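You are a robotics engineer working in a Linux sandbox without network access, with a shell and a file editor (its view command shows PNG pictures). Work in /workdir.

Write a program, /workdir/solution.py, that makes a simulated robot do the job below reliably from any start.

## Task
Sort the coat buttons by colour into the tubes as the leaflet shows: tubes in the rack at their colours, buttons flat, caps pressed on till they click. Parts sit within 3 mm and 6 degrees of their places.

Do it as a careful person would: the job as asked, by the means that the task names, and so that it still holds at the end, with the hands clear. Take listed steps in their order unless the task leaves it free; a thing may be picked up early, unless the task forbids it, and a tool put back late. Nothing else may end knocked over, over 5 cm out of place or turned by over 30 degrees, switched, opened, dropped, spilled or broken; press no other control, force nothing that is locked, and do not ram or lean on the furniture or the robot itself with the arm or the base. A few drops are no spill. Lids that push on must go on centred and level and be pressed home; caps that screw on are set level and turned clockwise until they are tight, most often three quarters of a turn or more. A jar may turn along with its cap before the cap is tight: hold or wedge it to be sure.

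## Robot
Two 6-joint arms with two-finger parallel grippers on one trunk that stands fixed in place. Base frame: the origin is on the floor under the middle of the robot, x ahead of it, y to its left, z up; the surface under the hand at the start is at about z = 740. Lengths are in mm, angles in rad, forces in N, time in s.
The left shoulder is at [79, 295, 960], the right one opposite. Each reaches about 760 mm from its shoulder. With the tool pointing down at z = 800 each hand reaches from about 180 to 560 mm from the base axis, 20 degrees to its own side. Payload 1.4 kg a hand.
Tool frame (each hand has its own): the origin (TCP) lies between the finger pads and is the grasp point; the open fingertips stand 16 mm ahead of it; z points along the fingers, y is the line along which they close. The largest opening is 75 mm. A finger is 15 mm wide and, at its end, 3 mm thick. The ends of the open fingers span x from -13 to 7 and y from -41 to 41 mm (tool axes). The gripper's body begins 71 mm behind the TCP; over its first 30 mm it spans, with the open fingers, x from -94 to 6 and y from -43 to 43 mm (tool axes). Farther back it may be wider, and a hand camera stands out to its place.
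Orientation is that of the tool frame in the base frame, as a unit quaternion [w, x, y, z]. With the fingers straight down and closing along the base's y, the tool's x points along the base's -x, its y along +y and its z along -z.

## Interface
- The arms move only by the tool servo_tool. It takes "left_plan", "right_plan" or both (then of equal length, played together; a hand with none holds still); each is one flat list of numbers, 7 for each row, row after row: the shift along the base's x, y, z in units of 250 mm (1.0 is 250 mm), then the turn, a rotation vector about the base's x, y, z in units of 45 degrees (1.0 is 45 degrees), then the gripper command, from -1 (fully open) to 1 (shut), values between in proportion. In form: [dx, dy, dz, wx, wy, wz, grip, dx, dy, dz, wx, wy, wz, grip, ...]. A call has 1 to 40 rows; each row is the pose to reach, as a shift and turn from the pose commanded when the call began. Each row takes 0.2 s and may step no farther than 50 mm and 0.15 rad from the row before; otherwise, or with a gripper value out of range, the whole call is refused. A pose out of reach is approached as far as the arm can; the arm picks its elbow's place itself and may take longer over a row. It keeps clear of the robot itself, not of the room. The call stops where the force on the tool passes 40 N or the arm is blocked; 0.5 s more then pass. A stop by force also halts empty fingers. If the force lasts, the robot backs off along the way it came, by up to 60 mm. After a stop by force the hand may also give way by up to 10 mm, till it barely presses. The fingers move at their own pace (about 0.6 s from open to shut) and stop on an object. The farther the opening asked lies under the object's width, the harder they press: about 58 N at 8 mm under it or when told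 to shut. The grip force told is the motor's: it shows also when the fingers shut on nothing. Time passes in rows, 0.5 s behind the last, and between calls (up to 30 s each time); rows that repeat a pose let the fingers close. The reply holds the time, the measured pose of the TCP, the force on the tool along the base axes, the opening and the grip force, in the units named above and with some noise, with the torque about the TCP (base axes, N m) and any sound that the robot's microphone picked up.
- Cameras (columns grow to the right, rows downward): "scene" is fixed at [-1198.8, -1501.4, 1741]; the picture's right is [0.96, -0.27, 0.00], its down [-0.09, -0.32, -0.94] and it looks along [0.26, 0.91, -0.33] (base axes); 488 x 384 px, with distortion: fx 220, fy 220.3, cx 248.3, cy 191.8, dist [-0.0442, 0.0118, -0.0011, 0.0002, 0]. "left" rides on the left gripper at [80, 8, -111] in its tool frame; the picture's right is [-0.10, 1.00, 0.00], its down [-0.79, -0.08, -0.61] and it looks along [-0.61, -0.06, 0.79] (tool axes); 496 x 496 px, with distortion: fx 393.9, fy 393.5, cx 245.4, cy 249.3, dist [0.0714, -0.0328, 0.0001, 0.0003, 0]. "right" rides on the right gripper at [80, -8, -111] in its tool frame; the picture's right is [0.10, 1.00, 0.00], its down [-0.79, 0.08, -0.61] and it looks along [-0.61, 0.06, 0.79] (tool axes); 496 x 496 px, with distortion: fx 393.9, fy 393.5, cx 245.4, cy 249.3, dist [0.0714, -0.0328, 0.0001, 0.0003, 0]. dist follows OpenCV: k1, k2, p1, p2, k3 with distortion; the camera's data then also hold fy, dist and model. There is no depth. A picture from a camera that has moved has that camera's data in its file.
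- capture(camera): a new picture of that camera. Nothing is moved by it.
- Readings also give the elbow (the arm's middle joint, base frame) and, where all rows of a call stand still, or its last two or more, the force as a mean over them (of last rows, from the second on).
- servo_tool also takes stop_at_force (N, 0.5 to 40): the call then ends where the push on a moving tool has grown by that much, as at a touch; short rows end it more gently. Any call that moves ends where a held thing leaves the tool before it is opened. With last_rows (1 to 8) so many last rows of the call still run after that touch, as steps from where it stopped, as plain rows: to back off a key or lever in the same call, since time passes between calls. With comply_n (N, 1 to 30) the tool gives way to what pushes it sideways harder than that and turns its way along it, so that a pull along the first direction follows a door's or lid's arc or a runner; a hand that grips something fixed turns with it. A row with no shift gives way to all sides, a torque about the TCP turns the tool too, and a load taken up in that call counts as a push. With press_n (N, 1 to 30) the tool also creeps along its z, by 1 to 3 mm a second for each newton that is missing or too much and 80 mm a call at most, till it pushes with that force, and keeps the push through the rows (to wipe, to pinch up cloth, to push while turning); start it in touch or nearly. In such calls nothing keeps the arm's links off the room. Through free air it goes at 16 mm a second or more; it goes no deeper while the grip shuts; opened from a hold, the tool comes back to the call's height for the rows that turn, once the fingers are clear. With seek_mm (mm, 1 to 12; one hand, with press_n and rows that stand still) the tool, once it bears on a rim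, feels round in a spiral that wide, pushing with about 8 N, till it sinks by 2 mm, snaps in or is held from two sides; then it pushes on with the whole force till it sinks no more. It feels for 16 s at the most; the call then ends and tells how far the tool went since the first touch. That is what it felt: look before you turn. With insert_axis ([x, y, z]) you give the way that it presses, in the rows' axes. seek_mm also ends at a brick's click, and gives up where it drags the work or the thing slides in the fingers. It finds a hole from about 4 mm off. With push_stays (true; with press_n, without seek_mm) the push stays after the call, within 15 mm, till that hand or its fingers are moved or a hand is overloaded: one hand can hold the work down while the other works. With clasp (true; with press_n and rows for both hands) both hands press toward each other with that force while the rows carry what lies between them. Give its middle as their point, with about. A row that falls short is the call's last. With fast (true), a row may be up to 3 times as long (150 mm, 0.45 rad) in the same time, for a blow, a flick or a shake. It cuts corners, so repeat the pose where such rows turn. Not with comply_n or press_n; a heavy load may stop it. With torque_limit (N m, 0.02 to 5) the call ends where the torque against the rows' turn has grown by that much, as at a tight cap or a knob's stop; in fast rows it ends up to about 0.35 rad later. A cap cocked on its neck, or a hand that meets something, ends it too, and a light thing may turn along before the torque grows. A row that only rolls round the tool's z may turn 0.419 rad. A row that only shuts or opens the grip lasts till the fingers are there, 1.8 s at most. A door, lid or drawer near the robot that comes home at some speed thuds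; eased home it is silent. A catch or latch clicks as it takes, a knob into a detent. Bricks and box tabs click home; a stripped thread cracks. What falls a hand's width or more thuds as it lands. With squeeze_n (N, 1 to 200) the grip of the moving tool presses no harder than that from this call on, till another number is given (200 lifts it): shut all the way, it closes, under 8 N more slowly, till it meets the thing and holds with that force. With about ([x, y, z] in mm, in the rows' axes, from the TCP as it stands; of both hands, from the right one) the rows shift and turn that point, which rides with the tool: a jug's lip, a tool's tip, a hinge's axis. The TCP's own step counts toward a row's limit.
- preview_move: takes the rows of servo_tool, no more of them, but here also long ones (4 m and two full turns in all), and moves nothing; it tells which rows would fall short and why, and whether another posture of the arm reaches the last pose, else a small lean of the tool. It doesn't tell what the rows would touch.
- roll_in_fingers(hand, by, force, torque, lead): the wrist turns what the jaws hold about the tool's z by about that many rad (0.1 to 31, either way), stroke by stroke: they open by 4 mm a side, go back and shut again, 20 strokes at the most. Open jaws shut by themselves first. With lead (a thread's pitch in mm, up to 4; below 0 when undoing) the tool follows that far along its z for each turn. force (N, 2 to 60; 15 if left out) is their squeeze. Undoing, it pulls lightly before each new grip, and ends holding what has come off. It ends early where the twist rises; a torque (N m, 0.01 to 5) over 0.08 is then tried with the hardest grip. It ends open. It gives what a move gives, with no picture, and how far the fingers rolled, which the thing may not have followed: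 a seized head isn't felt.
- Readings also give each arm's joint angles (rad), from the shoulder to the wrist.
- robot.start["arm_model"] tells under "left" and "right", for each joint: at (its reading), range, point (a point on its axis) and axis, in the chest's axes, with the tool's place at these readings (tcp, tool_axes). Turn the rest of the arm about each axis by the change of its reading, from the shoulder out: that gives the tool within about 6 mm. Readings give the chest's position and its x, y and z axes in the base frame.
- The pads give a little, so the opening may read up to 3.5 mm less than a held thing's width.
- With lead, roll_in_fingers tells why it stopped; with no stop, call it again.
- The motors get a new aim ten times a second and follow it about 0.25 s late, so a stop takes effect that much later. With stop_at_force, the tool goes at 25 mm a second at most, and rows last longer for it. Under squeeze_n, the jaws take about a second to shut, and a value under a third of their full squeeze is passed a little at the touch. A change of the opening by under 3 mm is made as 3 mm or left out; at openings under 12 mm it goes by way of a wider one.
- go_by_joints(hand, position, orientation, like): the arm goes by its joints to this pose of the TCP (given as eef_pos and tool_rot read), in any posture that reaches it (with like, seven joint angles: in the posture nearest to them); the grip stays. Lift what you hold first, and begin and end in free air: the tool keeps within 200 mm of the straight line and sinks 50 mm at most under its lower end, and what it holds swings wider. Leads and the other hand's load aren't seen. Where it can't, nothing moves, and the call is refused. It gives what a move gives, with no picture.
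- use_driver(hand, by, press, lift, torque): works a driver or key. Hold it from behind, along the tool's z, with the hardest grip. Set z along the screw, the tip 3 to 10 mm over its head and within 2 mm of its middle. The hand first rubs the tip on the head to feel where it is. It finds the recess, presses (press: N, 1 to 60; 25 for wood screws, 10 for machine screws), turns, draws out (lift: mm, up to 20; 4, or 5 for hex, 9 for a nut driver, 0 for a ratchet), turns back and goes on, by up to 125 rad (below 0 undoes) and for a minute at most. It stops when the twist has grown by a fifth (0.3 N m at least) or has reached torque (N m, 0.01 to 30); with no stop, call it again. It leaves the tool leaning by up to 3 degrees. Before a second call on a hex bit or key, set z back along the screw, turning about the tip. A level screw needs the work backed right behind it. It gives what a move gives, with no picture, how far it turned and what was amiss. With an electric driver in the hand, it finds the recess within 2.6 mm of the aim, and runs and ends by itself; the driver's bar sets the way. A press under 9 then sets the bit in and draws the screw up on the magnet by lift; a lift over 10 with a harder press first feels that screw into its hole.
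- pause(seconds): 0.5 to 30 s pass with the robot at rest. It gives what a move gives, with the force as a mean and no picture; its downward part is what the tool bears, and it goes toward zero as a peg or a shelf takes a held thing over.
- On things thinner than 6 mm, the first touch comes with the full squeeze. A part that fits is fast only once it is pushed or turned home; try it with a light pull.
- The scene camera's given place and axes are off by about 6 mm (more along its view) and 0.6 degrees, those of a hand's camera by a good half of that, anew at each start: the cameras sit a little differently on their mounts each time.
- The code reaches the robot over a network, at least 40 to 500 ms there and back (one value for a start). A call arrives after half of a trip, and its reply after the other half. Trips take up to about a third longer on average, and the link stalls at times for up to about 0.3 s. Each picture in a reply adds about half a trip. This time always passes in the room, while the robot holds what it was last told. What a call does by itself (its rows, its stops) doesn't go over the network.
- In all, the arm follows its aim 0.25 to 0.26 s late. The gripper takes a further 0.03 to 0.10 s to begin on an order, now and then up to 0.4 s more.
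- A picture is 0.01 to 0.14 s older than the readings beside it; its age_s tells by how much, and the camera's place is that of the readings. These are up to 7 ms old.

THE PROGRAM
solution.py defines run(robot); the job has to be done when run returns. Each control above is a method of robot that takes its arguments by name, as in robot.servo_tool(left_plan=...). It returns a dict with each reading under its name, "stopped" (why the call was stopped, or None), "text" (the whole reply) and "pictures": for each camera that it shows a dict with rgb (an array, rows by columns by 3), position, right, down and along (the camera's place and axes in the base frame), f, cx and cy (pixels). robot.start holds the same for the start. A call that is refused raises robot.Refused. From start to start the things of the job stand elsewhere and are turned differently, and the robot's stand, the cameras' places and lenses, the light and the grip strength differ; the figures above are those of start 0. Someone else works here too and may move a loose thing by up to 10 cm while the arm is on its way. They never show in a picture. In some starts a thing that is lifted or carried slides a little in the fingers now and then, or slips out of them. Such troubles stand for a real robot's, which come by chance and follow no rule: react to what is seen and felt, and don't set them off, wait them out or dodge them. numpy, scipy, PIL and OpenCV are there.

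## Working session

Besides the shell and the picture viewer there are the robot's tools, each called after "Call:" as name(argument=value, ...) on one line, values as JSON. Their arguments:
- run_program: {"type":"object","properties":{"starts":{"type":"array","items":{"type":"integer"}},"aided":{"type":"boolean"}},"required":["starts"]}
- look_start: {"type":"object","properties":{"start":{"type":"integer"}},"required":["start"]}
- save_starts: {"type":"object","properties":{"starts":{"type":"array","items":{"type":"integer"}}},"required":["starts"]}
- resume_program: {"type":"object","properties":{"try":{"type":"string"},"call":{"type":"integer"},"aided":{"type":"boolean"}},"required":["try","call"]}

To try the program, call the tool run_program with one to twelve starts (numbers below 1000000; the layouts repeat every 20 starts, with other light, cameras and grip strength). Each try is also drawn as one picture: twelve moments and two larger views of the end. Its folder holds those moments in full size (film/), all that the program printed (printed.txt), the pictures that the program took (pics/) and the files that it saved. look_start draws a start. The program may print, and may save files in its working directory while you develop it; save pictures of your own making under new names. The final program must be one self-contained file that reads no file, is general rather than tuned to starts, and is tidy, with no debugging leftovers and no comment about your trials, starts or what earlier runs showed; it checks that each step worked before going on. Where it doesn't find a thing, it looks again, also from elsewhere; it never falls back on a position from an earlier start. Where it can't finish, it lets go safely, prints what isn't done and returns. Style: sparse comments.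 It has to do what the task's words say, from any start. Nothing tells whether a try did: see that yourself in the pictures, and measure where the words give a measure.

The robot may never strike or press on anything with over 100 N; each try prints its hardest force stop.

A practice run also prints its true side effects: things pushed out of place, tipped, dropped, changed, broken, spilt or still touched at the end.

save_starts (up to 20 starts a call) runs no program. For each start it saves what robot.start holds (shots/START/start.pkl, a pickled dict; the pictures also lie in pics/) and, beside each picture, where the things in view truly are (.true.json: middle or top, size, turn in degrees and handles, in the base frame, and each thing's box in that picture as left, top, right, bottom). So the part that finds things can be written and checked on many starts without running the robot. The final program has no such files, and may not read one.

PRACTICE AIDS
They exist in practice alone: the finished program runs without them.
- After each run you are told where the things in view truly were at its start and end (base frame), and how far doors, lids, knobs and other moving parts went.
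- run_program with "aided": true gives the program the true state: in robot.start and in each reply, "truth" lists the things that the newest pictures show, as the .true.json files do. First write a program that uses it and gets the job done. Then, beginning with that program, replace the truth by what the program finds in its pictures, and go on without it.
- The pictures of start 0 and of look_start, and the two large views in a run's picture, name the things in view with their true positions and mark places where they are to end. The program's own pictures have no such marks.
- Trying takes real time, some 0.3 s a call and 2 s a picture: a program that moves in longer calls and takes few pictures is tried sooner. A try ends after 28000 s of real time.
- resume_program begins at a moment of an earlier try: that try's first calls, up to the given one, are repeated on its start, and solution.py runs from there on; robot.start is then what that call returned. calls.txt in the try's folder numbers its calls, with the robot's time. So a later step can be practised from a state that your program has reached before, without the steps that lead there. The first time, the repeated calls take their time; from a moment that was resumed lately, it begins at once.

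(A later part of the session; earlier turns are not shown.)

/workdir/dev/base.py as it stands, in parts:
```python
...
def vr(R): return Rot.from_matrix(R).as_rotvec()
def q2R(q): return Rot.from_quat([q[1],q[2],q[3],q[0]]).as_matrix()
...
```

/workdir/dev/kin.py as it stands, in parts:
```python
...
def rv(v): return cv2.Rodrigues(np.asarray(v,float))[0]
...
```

View /workdir/dev/m0.png

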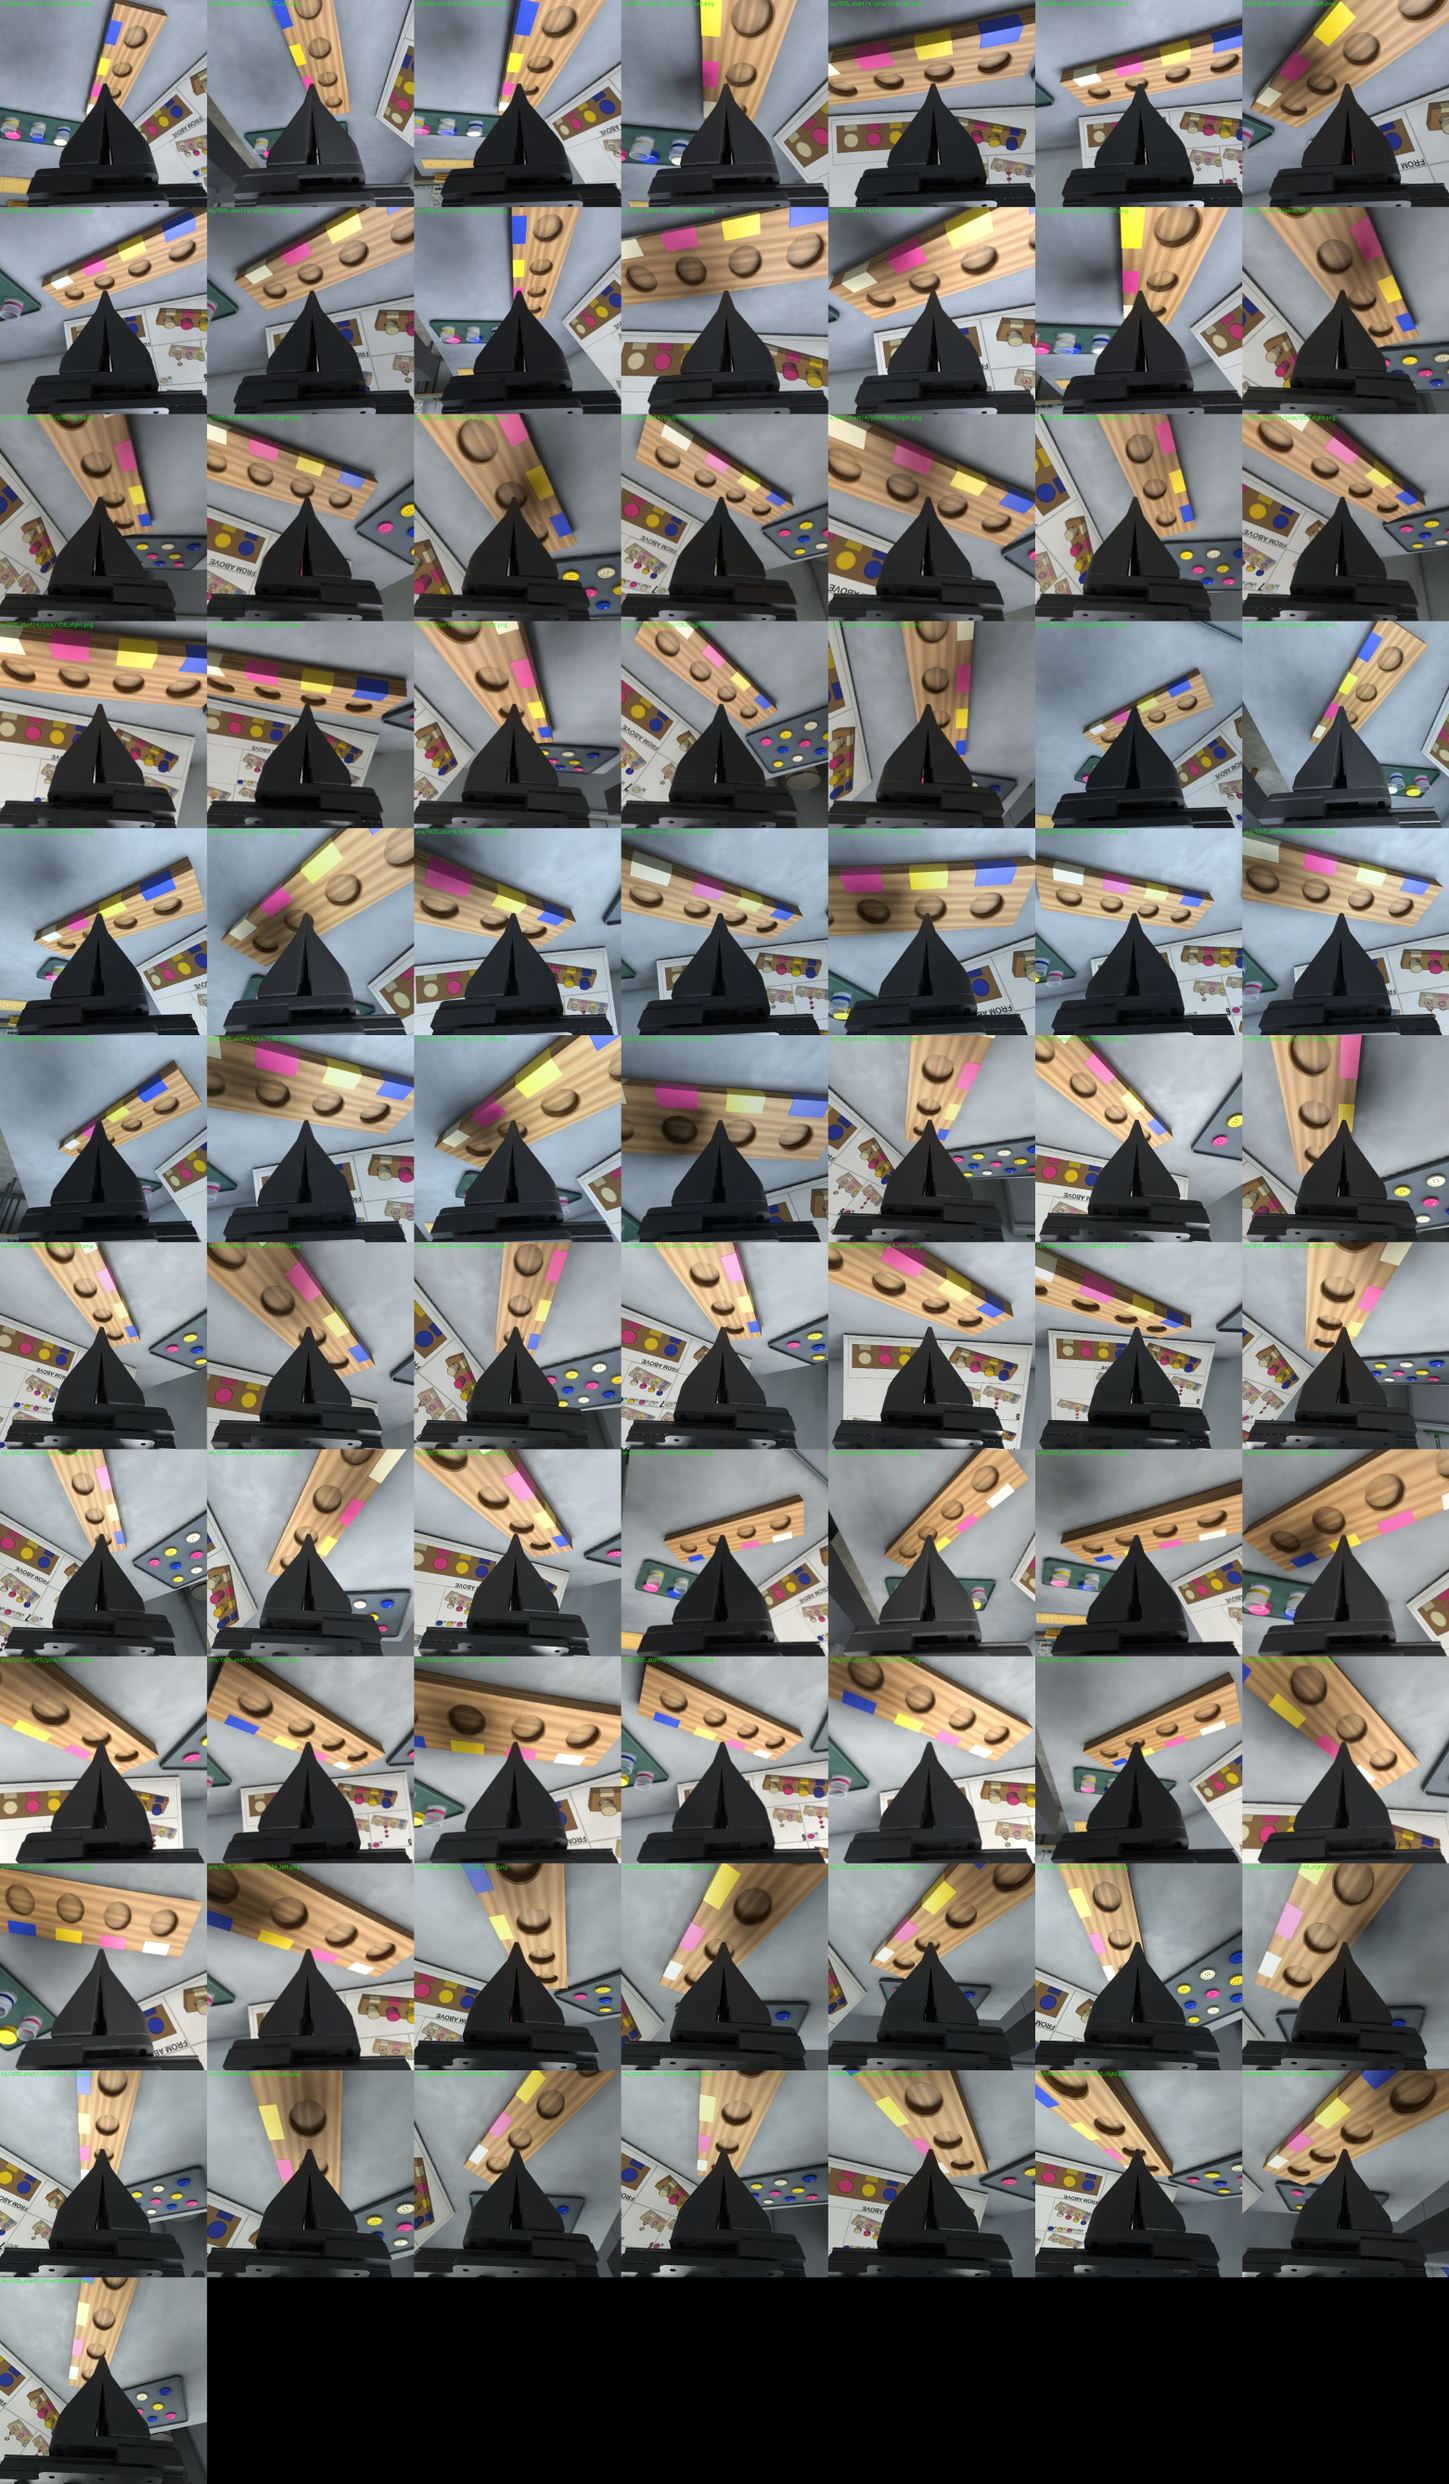

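```bash
cd /workdir; cat > dev/cam.py <<'E'
import numpy as np, cv2, pickle
from kin import *
class Cam:
    def __init__(s,pic):
        s.rgb=np.ascontiguousarray(pic['rgb']); s.K=np.array([[pic['f'],0,pic['cx']],[0,pic['fy'],pic['cy']],[0,0,1]]); s.D=np.array(pic['dist'],float)
        s.R=Rot.from_matrix(np.array([pic['right'],pic['down'],pic['along']]).T).as_matrix(); s.p=np.array(pic['position'],float)
    def proj(s,P,R=None,p=None):
        R=s.R if R is None else R; p=s.p if p is None else p
        X=(np.asarray(P,float)-p)@R; z=np.maximum(X[...,2],1); x=X[...,0]/z;y=X[...,1]/z; r2=np.minimum(x*x+y*y,1.5); k1,k2,p1,p2,k3=s.D
        g=1+k1*r2+k2*r2*r2+k3*r2**3
        return np.stack([(x*g+2*p1*x*y+p2*(r2+2*x*x))*s.K[0,0]+s.K[0,2],(y*g+p1*(r2+2*y*y)+2*p2*x*y)*s.K[1,1]+s.K[1,2]],-1)
    def ray(s,uv):
        n=cv2.undistortPoints(np.asarray(uv,float).reshape(-1,1,2),s.K,s.D).reshape(-1,2); return np.c_[n,np.ones(len(n))]@s.R.T
    def hit(s,uv,z):
        d=s.ray(uv); return s.p+d*((z-s.p[2])/d[:,2])[:,None]
    def sample(s,P):
        uv=s.proj(P).astype(np.float32); return cv2.remap(s.rgb,uv[...,0],uv[...,1],cv2.INTER_CUBIC)
E
cat > dev/t1.py <<'E'
import sys; sys.path.insert(0,'dev')
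from cam import *
ims=[]
for run,ks in (('005_start14',(0,7,10,17)),('005_start4',(7,)),('005_start7',(1,10,11))):
    LOG=pickle.load(open(f'runs/{run}/log.pkl','rb'))
    rk=[t for t in LOG[0]['o']['truth'] if t['name']=='tube rack'][0]
    C=[e for e in LOG if e['kind']=='cap']
    for k in ks:
        e=C[k];c=Cam(e['o']['pictures'][e['arm']])
        u,v=np.meshgrid(np.arange(-180,180,.5),np.arange(80,-80,-.5))
        P=np.stack([u,v,0*u],-1)@rv([0,0,np.radians(rk['yaw'])]).T+np.r_[rk['centre'][:2],764]
        im=c.sample(P)[...,::-1].copy(); cv2.rectangle(im,(80,80),(640,240),(0,255,0),1); ims.append(im)
cv2.imwrite('dev/m0.png',np.vstack([np.hstack(ims[i:i+2]) for i in range(0,8,2)]))
E
python3 dev/t1.py
```

```text
(no output)
```

View /workdir/dev/m0.png

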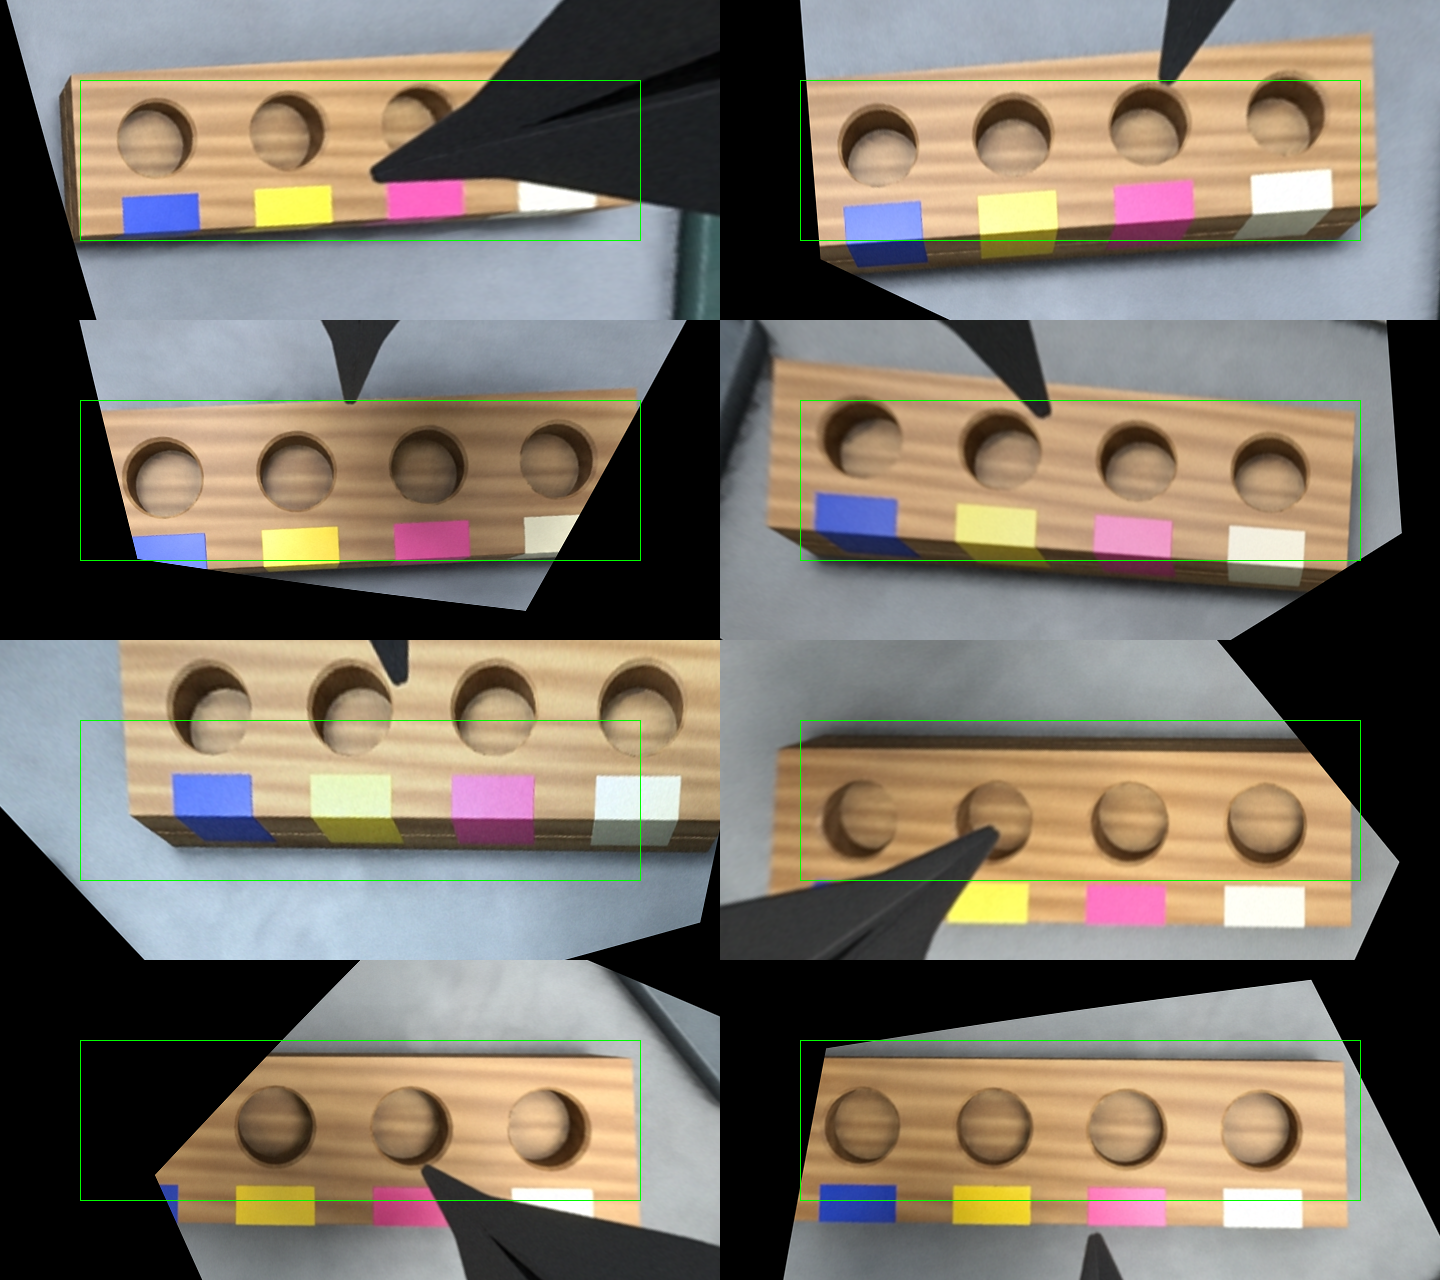

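```bash
cd /workdir; python3 -c "
import cv2,numpy as np
def c(f,x,y,w,h,s): 
    im=cv2.imread(f)[y:y+h,x:x+w]; im=(255*(im/255.)**0.7).astype(np.uint8); return cv2.resize(im,None,fx=s,fy=s,interpolation=cv2.INTER_CUBIC)
r='runs/004_start14/pics/'; q='runs/003_start0/pics/'
a=[c(r+'014_left.png',180,180,140,100,4),c(r+'005_right.png',110,225,140,100,4),c(r+'020_right.png',140,220,140,100,4)]
b=[c(q+'022_right.png',230,0,140,100,4),c(q+'027_left.png',310,40,140,100,4),c(q+'022_right.png',90,55,140,100,4)]
d=[c(q+'025_right.png',356,5,140,100,4),c(q+'011_right.png',220,0,140,100,4),c(q+'027_left.png',180,125,140,100,4)]
cv2.imwrite('dev/m0.png',np.vstack([np.hstack(a),np.hstack(b),np.hstack(d)]))"
```

```text
(no output)
```

View /workdir/dev/m0.png

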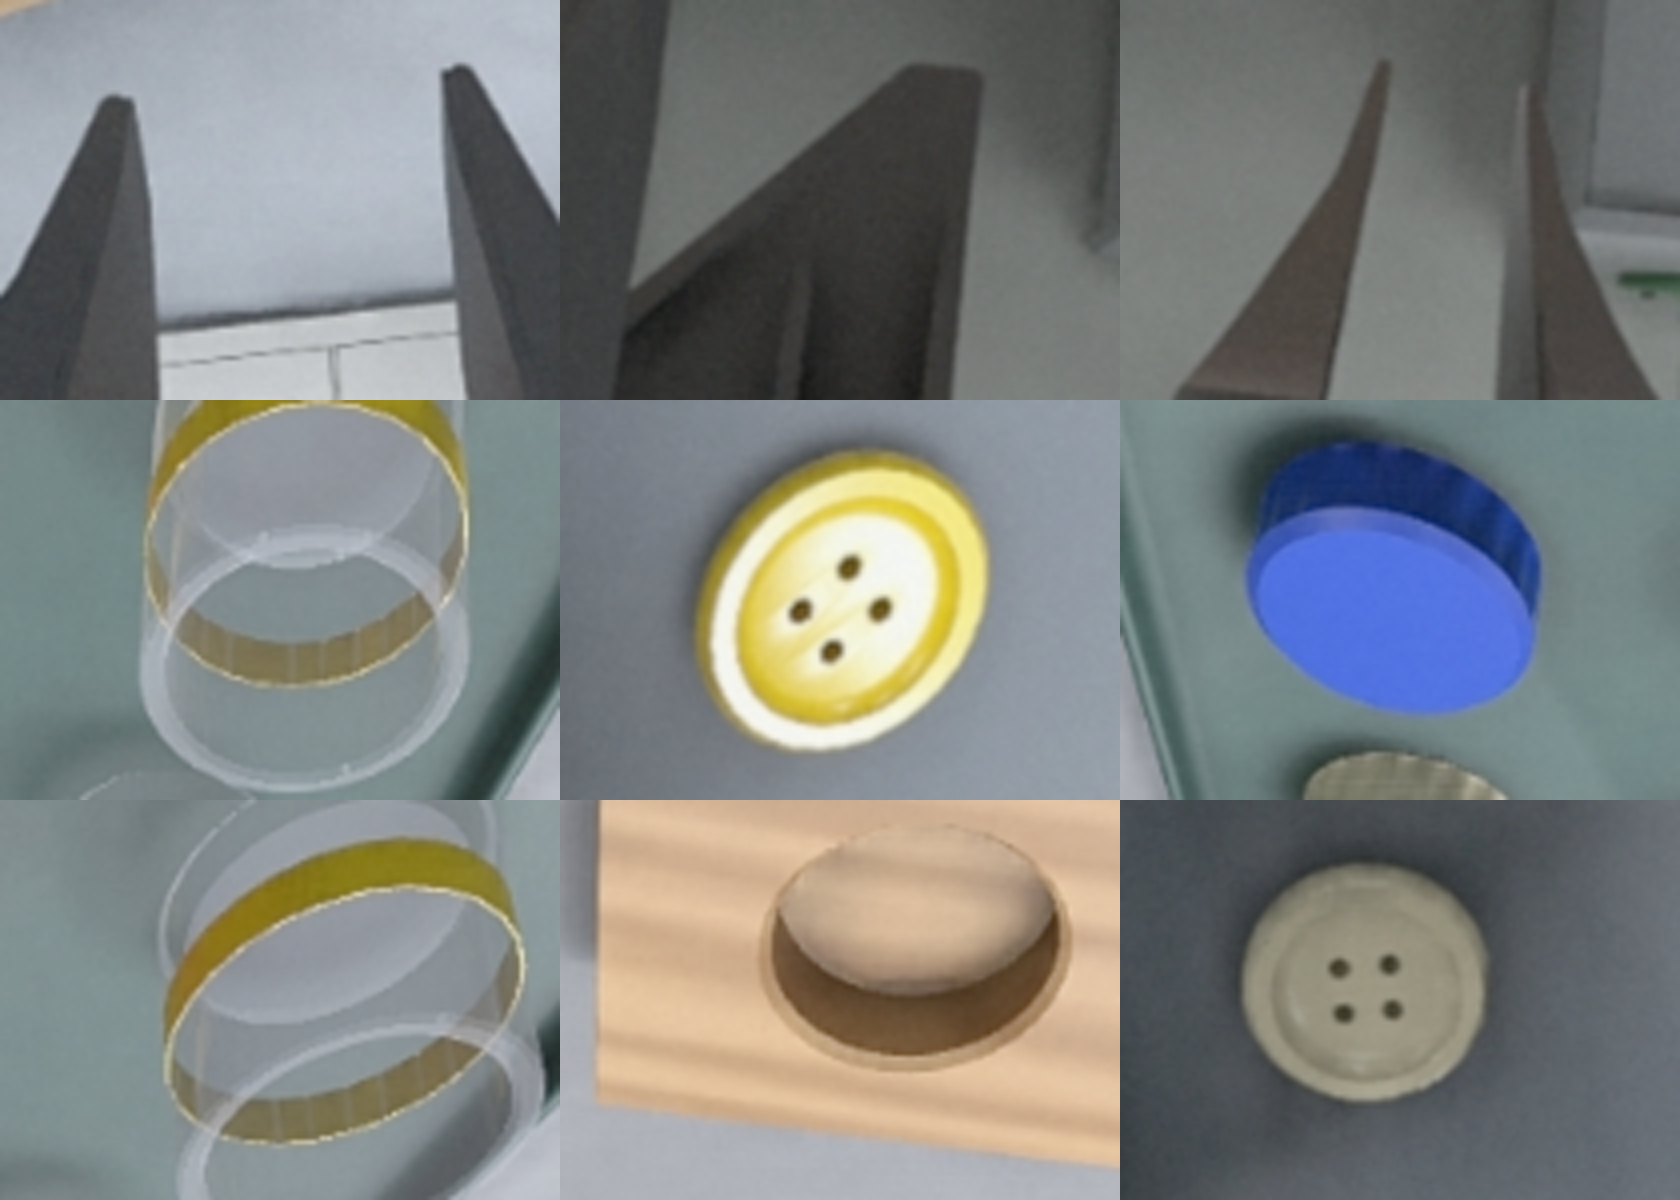

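```bash
cd /workdir; cat > dev/t2.py <<'E'
import sys; sys.path.insert(0,'dev')
from cam import *
def finger_pts(w):
    # (x,z,thickness)
    prof=[[(6,16,2.2),(-3,16,2.2),(6.5,-8,7.5),(-22,-8,7.5)],[(6.5,-8,7.5),(-22,-8,7.5),(7,-60,27),(-70,-52,27)],[(7,-60,27),(-70,-52,27),(7,-74,27),(-94,-74,27)]]
    out=[]
    for sg in (1,-1):
        for h in prof: out.append(np.array([(x,sg*(w/2+t*k),z) for x,z,t in h for k in (0,1)]))
    out.append(np.array([(x,y,z) for x in (7,-94) for y in (-46,46) for z in (-68,-95)]))
    return out
ims=[]
for run,f in (('004_start14',lambda e:e['tag']=='grip'),('004_start14',lambda e:e['tag']=='side')):
    LOG=pickle.load(open(f'runs/{run}/log.pkl','rb'))
    for e in [e for e in LOG if e['kind']=='cap' and f(e)][:2]:
        n=e['arm'];c=Cam(e['o']['pictures'][n]);o=e['last'];R=q2R(o[n+'_tool_rot']);p=np.array(o[n+'_eef_pos'])
        print(n,(c.p-p)@R,R.T@c.R)
        im=(255*(c.rgb[...,::-1]/255.)**0.6).astype(np.uint8).copy()
        for H in finger_pts(o[n+'_width']):
            cv2.polylines(im,[cv2.convexHull(c.proj(H@R.T+p).astype(np.int32))],True,(0,255,0))
        ims.append(im)
cv2.imwrite('dev/m0.png',np.hstack(ims[:3]))
E
python3 dev/t2.py
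```

```text
left [  80.61956097    7.21956097 -110.40975649] [[-9.69841615e-02 -7.87499413e-01 -6.08636794e-01]
 [ 9.95285851e-01 -7.65005110e-02 -5.96133138e-02]
 [ 3.84423846e-04 -6.11549137e-01  7.91206361e-01]]
left [  80.5187674     7.1187674  -110.50815014] [[-9.69282844e-02 -7.87837092e-01 -6.08208537e-01]
 [ 9.95291362e-01 -7.66557115e-02 -5.93212182e-02]
 [ 1.12797938e-04 -6.11094607e-01  7.91557559e-01]]
right [  80.13340732   -8.36117414 -111.45899604] [[ 0.0976506  -0.78709108 -0.60905829]
 [ 0.99521791  0.07576507  0.06165192]
 [-0.00238033 -0.61216607  0.79072564]]
right [  80.02904696   -8.33345915 -111.65959476] [[ 0.09714238 -0.78698555 -0.60927588]
 [ 0.9952669   0.07516791  0.06159203]
 [-0.00267404 -0.61237532  0.79056266]]
```

View /workdir/dev/m0.png

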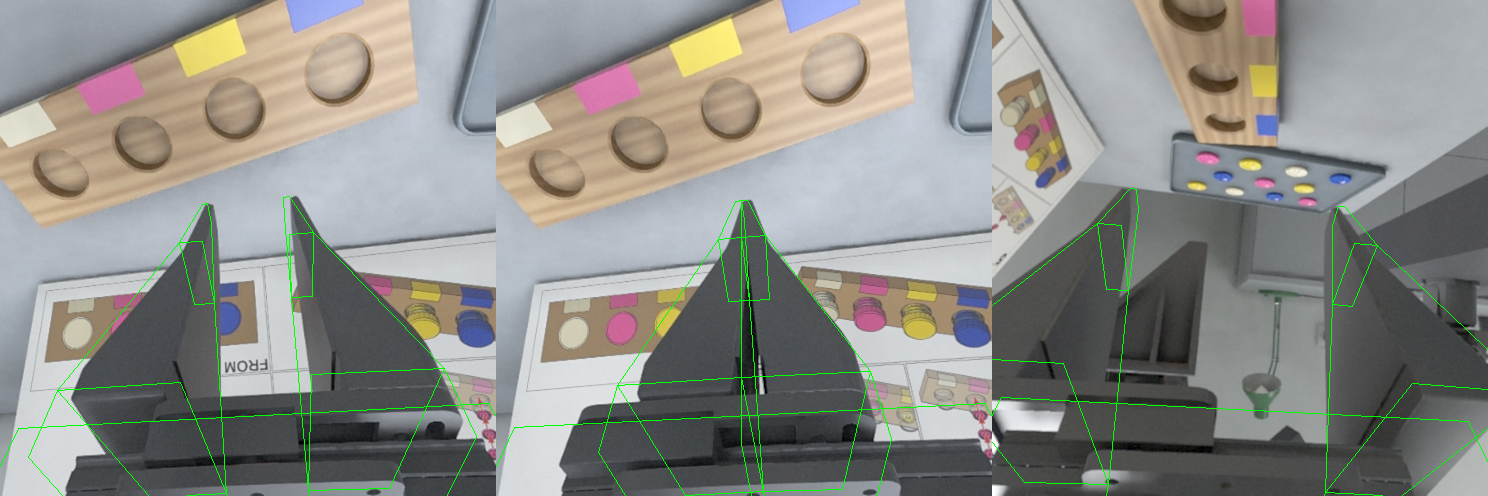

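```bash
cd /workdir; cat > dev/trk.py <<'E'
from cam import *
COLOURS=('blue','yellow','pink','cream')
HOLE_U=np.array([-99.,-33,33,99]); LW=19.;LV=-22.
def finger_hulls(w):
    prof=[[(6,16,2.2),(-3,16,2.2),(6.5,-8,7.5),(-22,-8,7.5)],[(6.5,-8,7.5),(-22,-8,7.5),(7,-60,27),(-70,-52,27)],[(7,-60,27),(-70,-52,27),(7,-74,27),(-94,-74,27)]]
    out=[np.array([(x,sg*(w/2+t*k),z) for x,z,t in h for k in (0,1)]) for sg in (1,-1) for h in prof]
    out.append(np.array([(x,y,z) for x in (7,-94) for y in (-46,46) for z in (-66,-95)]))
    return out
def mkfree(c,o,n,grow=12):
    R=q2R(o[n+'_tool_rot']);p=np.array(o[n+'_eef_pos']); m=np.zeros(c.rgb.shape[:2],np.uint8)
    for H in finger_hulls(o[n+'_width']): cv2.fillConvexPoly(m,cv2.convexHull(c.proj(H@R.T+p).astype(np.int32)),1)
    c.free=(cv2.dilate(m,cv2.getStructuringElement(cv2.MORPH_ELLIPSE,(2*grow+1,)*2))==0).astype(np.uint8)
    c.free[:2]=0;c.free[-2:]=0;c.free[:,:2]=0;c.free[:,-2:]=0
    f=c.rgb.astype(np.float32); c.img=cv2.GaussianBlur(f,(0,0),0.7)
def seg(a,b,step=3.):
    a=np.array(a,float);b=np.array(b,float);n=max(2,int(np.linalg.norm(b-a)/step));t=(np.arange(n)+.5)/n
    return a+t[:,None]*(b-a),np.tile((b-a)/np.linalg.norm(b-a),(n,1))
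def rack_edges():
    S=[seg((-138,40,0),(138,40,0),4),seg((140,38,0),(140,-38,0)),seg((138,-40,0),(-138,-40,0),4),seg((-140,-38,0),(-140,38,0))];g=[0,1,2,3]
    for u in HOLE_U:
        S+=[seg((u-LW,-39,0),(u-LW,LV-1,0),2),seg((u-LW+1,LV,0),(u+LW-1,LV,0),2),seg((u+LW,LV-1,0),(u+LW,-39,0),2)];g+=[4,5,6]
    return np.vstack([s[0] for s in S]),np.vstack([s[1] for s in S]),np.concatenate([[k]*len(s[0]) for s,k in zip(S,g)])
def look(img,uv): 
    uv=uv.astype(np.float32); return cv2.remap(img,uv[...,0],uv[...,1],cv2.INTER_LINEAR,borderValue=0)
def coarse(c,centre,yaws,span=60,res=2.):
    g=np.arange(-170-span,170+span,res); X,Y=np.meshgrid(g+centre[0],g+centre[1]); P=np.stack([X,Y,0*X+764],-1)
    uv=c.proj(P); ok=look(c.free,uv)*(((P-c.p)@c.R[:,2])>20); im=look(c.img,uv); r,gg,b=np.moveaxis(im,-1,0); s=im.sum(-1)+30
    wood=((r-b)/s>0.07)&((r-gg)/s>0.03)&((gg-b)/s>0.02)&(r>70); blue=(b-r)/s>0.15; pink=((r-gg)/s>0.08)&(b>gg); yel=((gg-b)/s>0.1)&((r-gg)/s<0.03)
    maps=[(m*ok).astype(np.float32) for m in (wood,blue,yel,pink,~(wood|blue|pink|yel))]
    best=(-1e9,)
    t=np.arange(-170,170,res);x,y=np.meshgrid(t,t)
    for a in yaws:
        u=x*np.cos(a)+y*np.sin(a);v=-x*np.sin(a)+y*np.cos(a); ins=(abs(u)<140)&(abs(v)<40); out=(abs(u)<155)&(abs(v)<55)&~ins
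        lab=[(abs(u-h)<LW)&(v<LV)&(v>-40) for h in HOLE_U]; al=sum(lab)
        T=[ins*1.-out*1.-1.5*al,3.*lab[0],3.*lab[1],3.*lab[2],-1.*ins+2.*lab[3]]
        sc=sum(cv2.matchTemplate(m,k.astype(np.float32),cv2.TM_CCORR) for m,k in zip(maps,T)); _,mx,_,l=cv2.minMaxLoc(sc)
        if mx>best[0]: best=(mx,np.array([centre[0]-span+l[0]*res,centre[1]-span+l[1]*res,764]),a)
    return best
def fit(c,P,T,R,t,sig,scales=(10,7,5,3.5,2.5,1.7,1.2,1,0.8,0.8)):
    R0,t0=R,t; x=np.zeros(6); Pi=np.diag(1/np.array(sig)**2)
    for sc in scales:
        R=rv(x[3:])@R0;t=t0+x[:3]; W=P@R.T; uv=c.proj(W+t); d=c.proj(W+t+T@R.T*.5)-uv; n=np.c_[d[:,1],-d[:,0]];n/=np.linalg.norm(n,axis=1)[:,None]+1e-9
        Jp=np.stack([((c.proj(W+t+e*.1)-uv)*n).sum(1)*10 for e in np.eye(3)],1); Jm=np.c_[Jp,np.cross(W,Jp)]
        h=0.5 if sc<3 else 1.; k=int(np.ceil((2.5*sc+2)/h)); s=np.arange(-k,k+1)*h; Q=uv[:,None]+n[:,None]*s[None,:,None]
        I=np.sqrt(look(c.img,Q)+5); ok=look(c.free,Q); G=np.linalg.norm(np.gradient(I,h,axis=1),axis=2)*ok
        G=G*np.exp(-.5*(s/(1.5*sc+.5))**2)
        i=np.clip(G.argmax(1),1,len(s)-2); a=np.arange(len(P)); G0=np.linalg.norm(np.gradient(I,h,axis=1),axis=2)
        for _ in range(3): i=np.clip(i+(G0[a,i+1]>G0[a,i])-(G0[a,i-1]>G0[a,i])*1,1,len(s)-2)
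        l,m,r=G0[a,i-1],G0[a,i],G0[a,i+1]; e=s[i]+h*np.clip(.5*(l-r)/np.minimum(l-2*m+r,-1e-6),-1,1)
        vis=ok[:,k-int(2/h):k+int(2/h)+1].all(1)&(((W+t-c.p)@c.R[:,2])>30)
        w0=np.clip(m/.8,0,1)**2*vis*ok[a,i]; dx=np.zeros(6)
        for _ in range(5):
            res=e-Jm@dx; w=w0/(1+(res/(.6*sc))**2)**2/(sc*1.5)**2
            H=Jm.T@(Jm*w[:,None])+Pi; dx=np.linalg.solve(H,Jm.T@(w*e)-Pi@x)
        x+=dx
    res=e-Jm@dx
    return dict(R=rv(x[3:])@R0,t=t0+x[:3],H=H-Pi,res=res,w=w0,vis=vis,uv=uv+n*e[:,None],good=(vis&(w0>.2)&(abs(res)<1)).sum(),n=vis.sum(),Jm=Jm,Jp=Jp,nrm=n)
E
cat > dev/t3.py <<'E'
import sys; sys.path.insert(0,'dev')
from trk import *
P,T,G=rack_edges(); OUT=[];ims=[]
for run in ('005_start14','005_start4','005_start7'):
    LOG=pickle.load(open(f'runs/{run}/log.pkl','rb'))
    rk=[t for t in LOG[0]['o']['truth'] if t['name']=='tube rack'][0]
    for e in [e for e in LOG if e['kind']=='cap']:
        n=e['arm'];c=Cam(e['o']['pictures'][n]);mkfree(c,e['last'],n)
        sc,t,a=coarse(c,rk['centre'],np.radians(rk['yaw']+np.arange(-8,9,2)))
        # slide along the ray prior
        f=fit(c,P,T,rv([0,0,a]),t,[20,20,20,.06,.06,.06])
        Rt=rv([0,0,np.radians(rk['yaw'])]);tt=np.r_[rk['centre'][:2],764]
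        dR=Rt@f['R'].T; pc=dR@(c.p-f['t'])+tt; tcp=np.array(e['last'][n+'_eef_pos']); ptcp=dR@(tcp-f['t'])+tt
        print(run[4:],n[0],f['good'],f['n'],'rot',np.round(np.degrees(vr(dR)),2),'tool',np.round(np.degrees(vr(dR))@q2R(e['last'][n+'_tool_rot']),2),'tcp',np.round(ptcp-tcp,1))
        OUT.append(dict(run=run,arm=n,f=f,cR=c.R,cp=c.p,last=e['last'],rk=rk,start=LOG[0]['o']))
pickle.dump(OUT,open('dev/fits.pkl','wb'))
for g in range(7):
    r=np.concatenate([(o['f']['res']/np.abs(np.einsum('ij,ij->i',o['f']['Jp'],np.cross(T,[0,0,1])@o['f']['R'].T)+1e-9))[(G==g)&(o['f']['w']>.5)&(abs(o['f']['res'])<1.5)] for o in OUT]); print(g,len(r),np.median(r),r.std())
E
python3 dev/t3.py
```

```text
start14 l 176 176 rot [-0.4   0.63 -3.36] tool [1.41 0.03 3.14] tcp [-0.9  0.3 -2. ]
start14 l 158 158 rot [-0.82  0.39 -3.13] tool [ 0.87 -0.82  3.03] tcp [-1.4  1.4 -3.4]
start14 l 155 157 rot [ 0.19 -0.46 -3.94] tool [ 1.15 -0.08  3.8 ] tcp [-1.9 -0.4 -2.8]
start14 l 114 119 rot [-0.26  0.62 -3.34] tool [1.24 0.03 3.17] tcp [ 1.1  3.6 -3.1]
start14 l 242 242 rot [ 0.69  1.9  -3.42] tool [0.49 1.74 3.54] tcp [ 0.5  4.2 -3.9]
start14 l 265 265 rot [ 0.95  1.98 -3.45] tool [0.34 1.86 3.63] tcp [ 1.3  4.3 -4.4]
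start14 l 208 215 rot [-0.11  0.78 -3.74] tool [1.28 0.65 3.54] tcp [-0.1  2.6 -2.4]
start14 l 281 281 rot [ 0.58  1.65 -3.58] tool [0.77 1.71 3.51] tcp [ 0.8  3.2 -4.4]
start14 l 236 236 rot [-0.    1.36 -3.67] tool [1.01 1.34 3.54] tcp [-0.1  2.1 -2.5]
start14 l 168 168 rot [-0.55 -0.26 -3.74] tool [ 1.29 -0.62  3.51] tcp [-2.3 -0.3 -2.2]
start14 l 218 218 rot [-1.38  0.98 -3.09] tool [1.22 1.25 3.06] tcp [ 2.   3.  -0.8]
start14 l 209 224 rot [ 0.38  1.52 -3.55] tool [0.94 1.54 3.44] tcp [ 1.1  4.7 -3.9]
start14 l 118 122 rot [ 0.29 -0.5  -3.79] tool [0.84 0.05 3.74] tcp [-1.   1.8 -3.7]
start14 r 170 196 rot [-2.28 -0.14  2.56] tool [ 0.76  1.94 -2.72] tcp [ 3.4 -5.  -1.1]
start14 r 187 205 rot [-2.43 -0.21  2.68] tool [ 0.03  2.26 -2.83] tcp [ 1.1 -3.4 -2.2]
start14 r 253 253 rot [-2.01  0.02  2.88] tool [ 1.66  0.81 -2.99] tcp [ 3.7 -3.7 -2. ]
start14 r 148 172 rot [-1.53 -0.45  2.76] tool [ 1.08  1.16 -2.77] tcp [ 3.7 -4.6 -2.1]
start14 r 305 305 rot [-2.43 -0.02  3.  ] tool [ 1.1   1.45 -3.4 ] tcp [ 1.1 -2.5 -2.2]
start14 r 241 241 rot [-2.07 -0.08  3.12] tool [ 1.59  0.83 -3.29] tcp [ 2.  -2.1 -1.2]
start14 r 196 196 rot [-1.71 -0.2   2.75] tool [ 0.63  1.5  -2.81] tcp [ 2.  -4.2 -1.1]
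start14 r 255 257 rot [-2.83 -0.37  2.42] tool [ 1.13  1.66 -3.17] tcp [ 2.2 -4.1 -3.7]
start14 r 227 227 rot [-3.18 -0.01  2.47] tool [ 1.7   0.43 -3.62] tcp [ 3.6 -4.4 -2.9]
start14 r 258 259 rot [-3.74 -0.23  2.4 ] tool [ 1.67  0.33 -4.11] tcp [ 4.3 -4.7 -3.9]
start14 r 176 181 rot [-2.38 -0.81  2.61] tool [ 0.17  2.09 -2.96] tcp [ 0.9 -3.1 -3. ]
start14 r 264 264 rot [-1.95  0.11  2.82] tool [ 0.94  1.52 -2.93] tcp [ 2.9 -3.4 -1. ]
start14 r 163 167 rot [-1.91 -0.26  3.13] tool [ 0.22  1.87 -3.16] tcp [ 0.6 -1.3 -0.2]
start4 l 110 228 rot [0.38 3.26 0.75] tool [ 2.41  1.99 -1.26] tcp [-5.7 39.1  1.8]
start4 l 218 219 rot [3.88 4.74 2.28] tool [ 4.3   4.03 -2.82] tcp [ 7.1 21.2 -6.3]
start4 l 111 286 rot [0.77 1.29 0.52] tool [ 0.49  1.3  -0.79] tcp [ 7.8 20.1 -7.9]
start4 l 204 206 rot [4.34 4.38 1.98] tool [ 2.03  5.66 -2.41] tcp [ 7.6 25.7 -7.8]
start4 l 105 193 rot [-1.86  2.78 -2.16] tool [2.31 2.92 1.4 ] tcp [-4.4 35.4 -1. ]
start4 l 107 305 rot [ 0.4  0.9 -5.1] tool [1.58 0.86 4.87] tcp [-22.4  43.9   2.5]
start4 l 214 217 rot [4.03 4.73 1.83] tool [-1.7   6.09 -1.45] tcp [ 5.2 23.2 -8. ]
start4 l 113 310 rot [-0.47 -0.53 -4.58] tool [ 1.82 -0.58  4.22] tcp [-25.3  50.9  -0.5]
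start4 l 272 273 rot [4.5  4.34 1.86] tool [-3.94  5.11 -0.98] tcp [ 6.3 24.8 -8.2]
start4 l 59 171 rot [-0.79  2.52 -6.01] tool [4.55 0.04 4.72] tcp [-3.2 47.4 -6.9]
start4 l 91 248 rot [-1.12  0.38 -0.94] tool [1.42 0.2  0.46] tcp [-11.7  38.7  -4. ]
start4 l 209 217 rot [4.27 5.   1.68] tool [ 2.28  5.82 -2.64] tcp [  6.1  23.3 -12.4]
start4 l 41 249 rot [-1.22 -0.2   3.27] tool [ 0.54 -0.7  -3.38] tcp [-28.1  47.1   4.1]
start4 r 167 172 rot [ 0.29 -2.98 -0.37] tool [ 2.56 -1.52 -0.49] tcp [-3.1  1.8  4.1]
start4 r 187 190 rot [ 0.83 -2.85 -0.17] tool [-0.08 -2.97  0.13] tcp [-4.8  8.6  1.3]
start4 r 104 106 rot [ 0.58 -3.2  -0.12] tool [ 2.39 -2.21  0.19] tcp [-3.8  5.7  0.1]
start4 r 229 231 rot [ 0.71 -2.96  0.05] tool [ 0.79 -2.93 -0.27] tcp [-6.9  7.8  4. ]
start4 r 196 201 rot [ 0.69 -3.03  0.17] tool [ 0.24 -3.1  -0.19] tcp [-5.9  7.9  2.2]
start4 r 161 164 rot [ 1.08 -2.26 -0.19] tool [ 1.56 -1.96  0.15] tcp [-2.2  2.8  1.5]
start4 r 205 208 rot [ 0.81 -2.66 -0.32] tool [ 0.93 -2.63 -0.07] tcp [-6.   4.   5.7]
start4 r 226 226 rot [ 1.02 -2.82 -0.26] tool [-0.81 -2.82  0.67] tcp [-6.6  8.1  4.7]
start4 r 234 241 rot [ 1.2  -2.51 -0.15] tool [-0.83 -2.54  0.79] tcp [-8.4 10.1  4.1]
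start4 r 146 155 rot [-0.1  -3.75 -0.15] tool [ 3.27 -1.31 -1.3 ] tcp [-5.2  3.8  5.1]
start4 r 197 200 rot [ 1.12 -1.94 -0.17] tool [ 0.37 -2.21  0.12] tcp [-2.3  4.6  4.7]
start4 r 168 169 rot [ 0.21 -3.56  0.16] tool [ 3.47 -0.81 -0.22] tcp [-5.2  6.1  3.2]
start4 r 215 219 rot [ 0.75 -2.77 -0.33] tool [ 0.48 -2.85  0.15] tcp [-6.5  5.4  5.2]
start7 l 255 255 rot [ 1.61  3.72 -0.14] tool [ 2.13  3.43 -0.3 ] tcp [ 4.4  7.9 -6.4]
start7 l 216 217 rot [1.72 3.54 0.19] tool [ 3.32  2.02 -0.63] tcp [ 3.7  7.6 -6.6]
start7 l 107 254 rot [-0.11  1.91  3.5 ] tool [ 0.1   0.95 -3.87] tcp [-24.2  13.9   3.4]
start7 l 198 198 rot [ 2.1   3.33 -0.08] tool [ 2.11  3.31 -0.32] tcp [ 5.6 11.5 -7.6]
start7 l 57 205 rot [ 0.1   1.02 -4.95] tool [1.78 0.98 4.63] tcp [-18.4   1.3   7.5]
start7 l 250 256 rot [ 3.31  2.61 -0.13] tool [-3.18  2.32  1.5 ] tcp [  8.6  15.8 -10.3]
start7 l 201 201 rot [ 2.1   3.12 -0.25] tool [-0.57  3.7   0.42] tcp [ 3.9 10.1 -7.9]
start7 l 302 303 rot [ 3.06  2.78 -0.18] tool [-2.56  3.08  1.04] tcp [ 8.1 14.  -9.7]
start7 l 250 270 rot [ 2.42  2.5  -0.21] tool [-1.99  2.78  0.67] tcp [ 4.4 12.  -9. ]
start7 l 247 247 rot [ 1.35  3.77 -0.39] tool [ 2.95  2.64 -0.71] tcp [ 2.5  4.4 -8.1]
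start7 l 150 151 rot [1.5  2.69 0.19] tool [-1.96  2.36 -0.22] tcp [ 4.  10.4 -5.9]
start7 l 275 282 rot [1.79 2.76 0.4 ] tool [-0.28  3.28 -0.42] tcp [ 5.1 10.5 -4.6]
start7 l 217 222 rot [ 2.47  3.15 -0.17] tool [-1.95  3.39  0.86] tcp [  5.9  14.  -10.3]
start7 r 132 146 rot [-2.16 -0.44  3.42] tool [ 0.76  0.51 -3.96] tcp [ 7.2 -2.1 -2.4]
start7 r 190 191 rot [-0.98 -0.21  3.71] tool [-0.01  0.8  -3.76] tcp [ 3.7  2.3 -2.9]
start7 r 214 215 rot [-1.08 -0.51  3.63] tool [-0.49  0.97 -3.66] tcp [ 2.3  2.6 -2.8]
start7 r 150 161 rot [-0.66 -0.22  3.78] tool [ 0.42  0.19 -3.82] tcp [ 7.7 -2.5 -3.7]
start7 r 151 168 rot [-0.76  0.07  3.47] tool [ 0.19  0.71 -3.48] tcp [ 6.2  1.6 -3.8]
start7 r 190 190 rot [-1.96 -0.39  3.96] tool [ 0.6   1.1  -4.25] tcp [ 3.9  1.  -2. ]
start7 r 113 122 rot [-1.66 -0.47  3.94] tool [ 1.24  0.52 -4.09] tcp [ 5.4  0.3 -3. ]
start7 r 205 205 rot [-0.8   0.01  3.78] tool [-0.    0.72 -3.79] tcp [ 2.9  4.  -2.8]
start7 r 186 196 rot [-1.87 -0.77  3.44] tool [ 0.23  0.94 -3.87] tcp [ 4.9 -0.5 -2.9]
start7 r 144 157 rot [-2.32  0.02  3.36] tool [ 0.48  0.63 -4.  ] tcp [ 8.1 -3.9 -2.4]
start7 r 194 199 rot [-3.03 -0.08  3.11] tool [ 0.64  0.72 -4.23] tcp [ 8.2 -4.5 -2. ]
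start7 r 242 243 rot [-1.13 -0.89  3.52] tool [-0.52  0.99 -3.64] tcp [ 2.3  2.4 -1.4]
start7 r 211 211 rot [-0.72  0.04  3.61] tool [-0.01  0.62 -3.63] tcp [ 6.5 -0.  -2.9]
0 3341 -1.0690391900852903e-05 0.24997350106479851
1 654 -0.04469719998053053 0.34055346379016854
2 3418 0.051862348164292235 0.3272827012278322
3 709 -0.028402014573860747 0.32755405642016694
4 1584 -0.03918067272062875 0.250661600418709
5 3544 0.033920761115324924 0.27124815224368676
6 1598 -0.03131028442446851 0.24466739377317626
```

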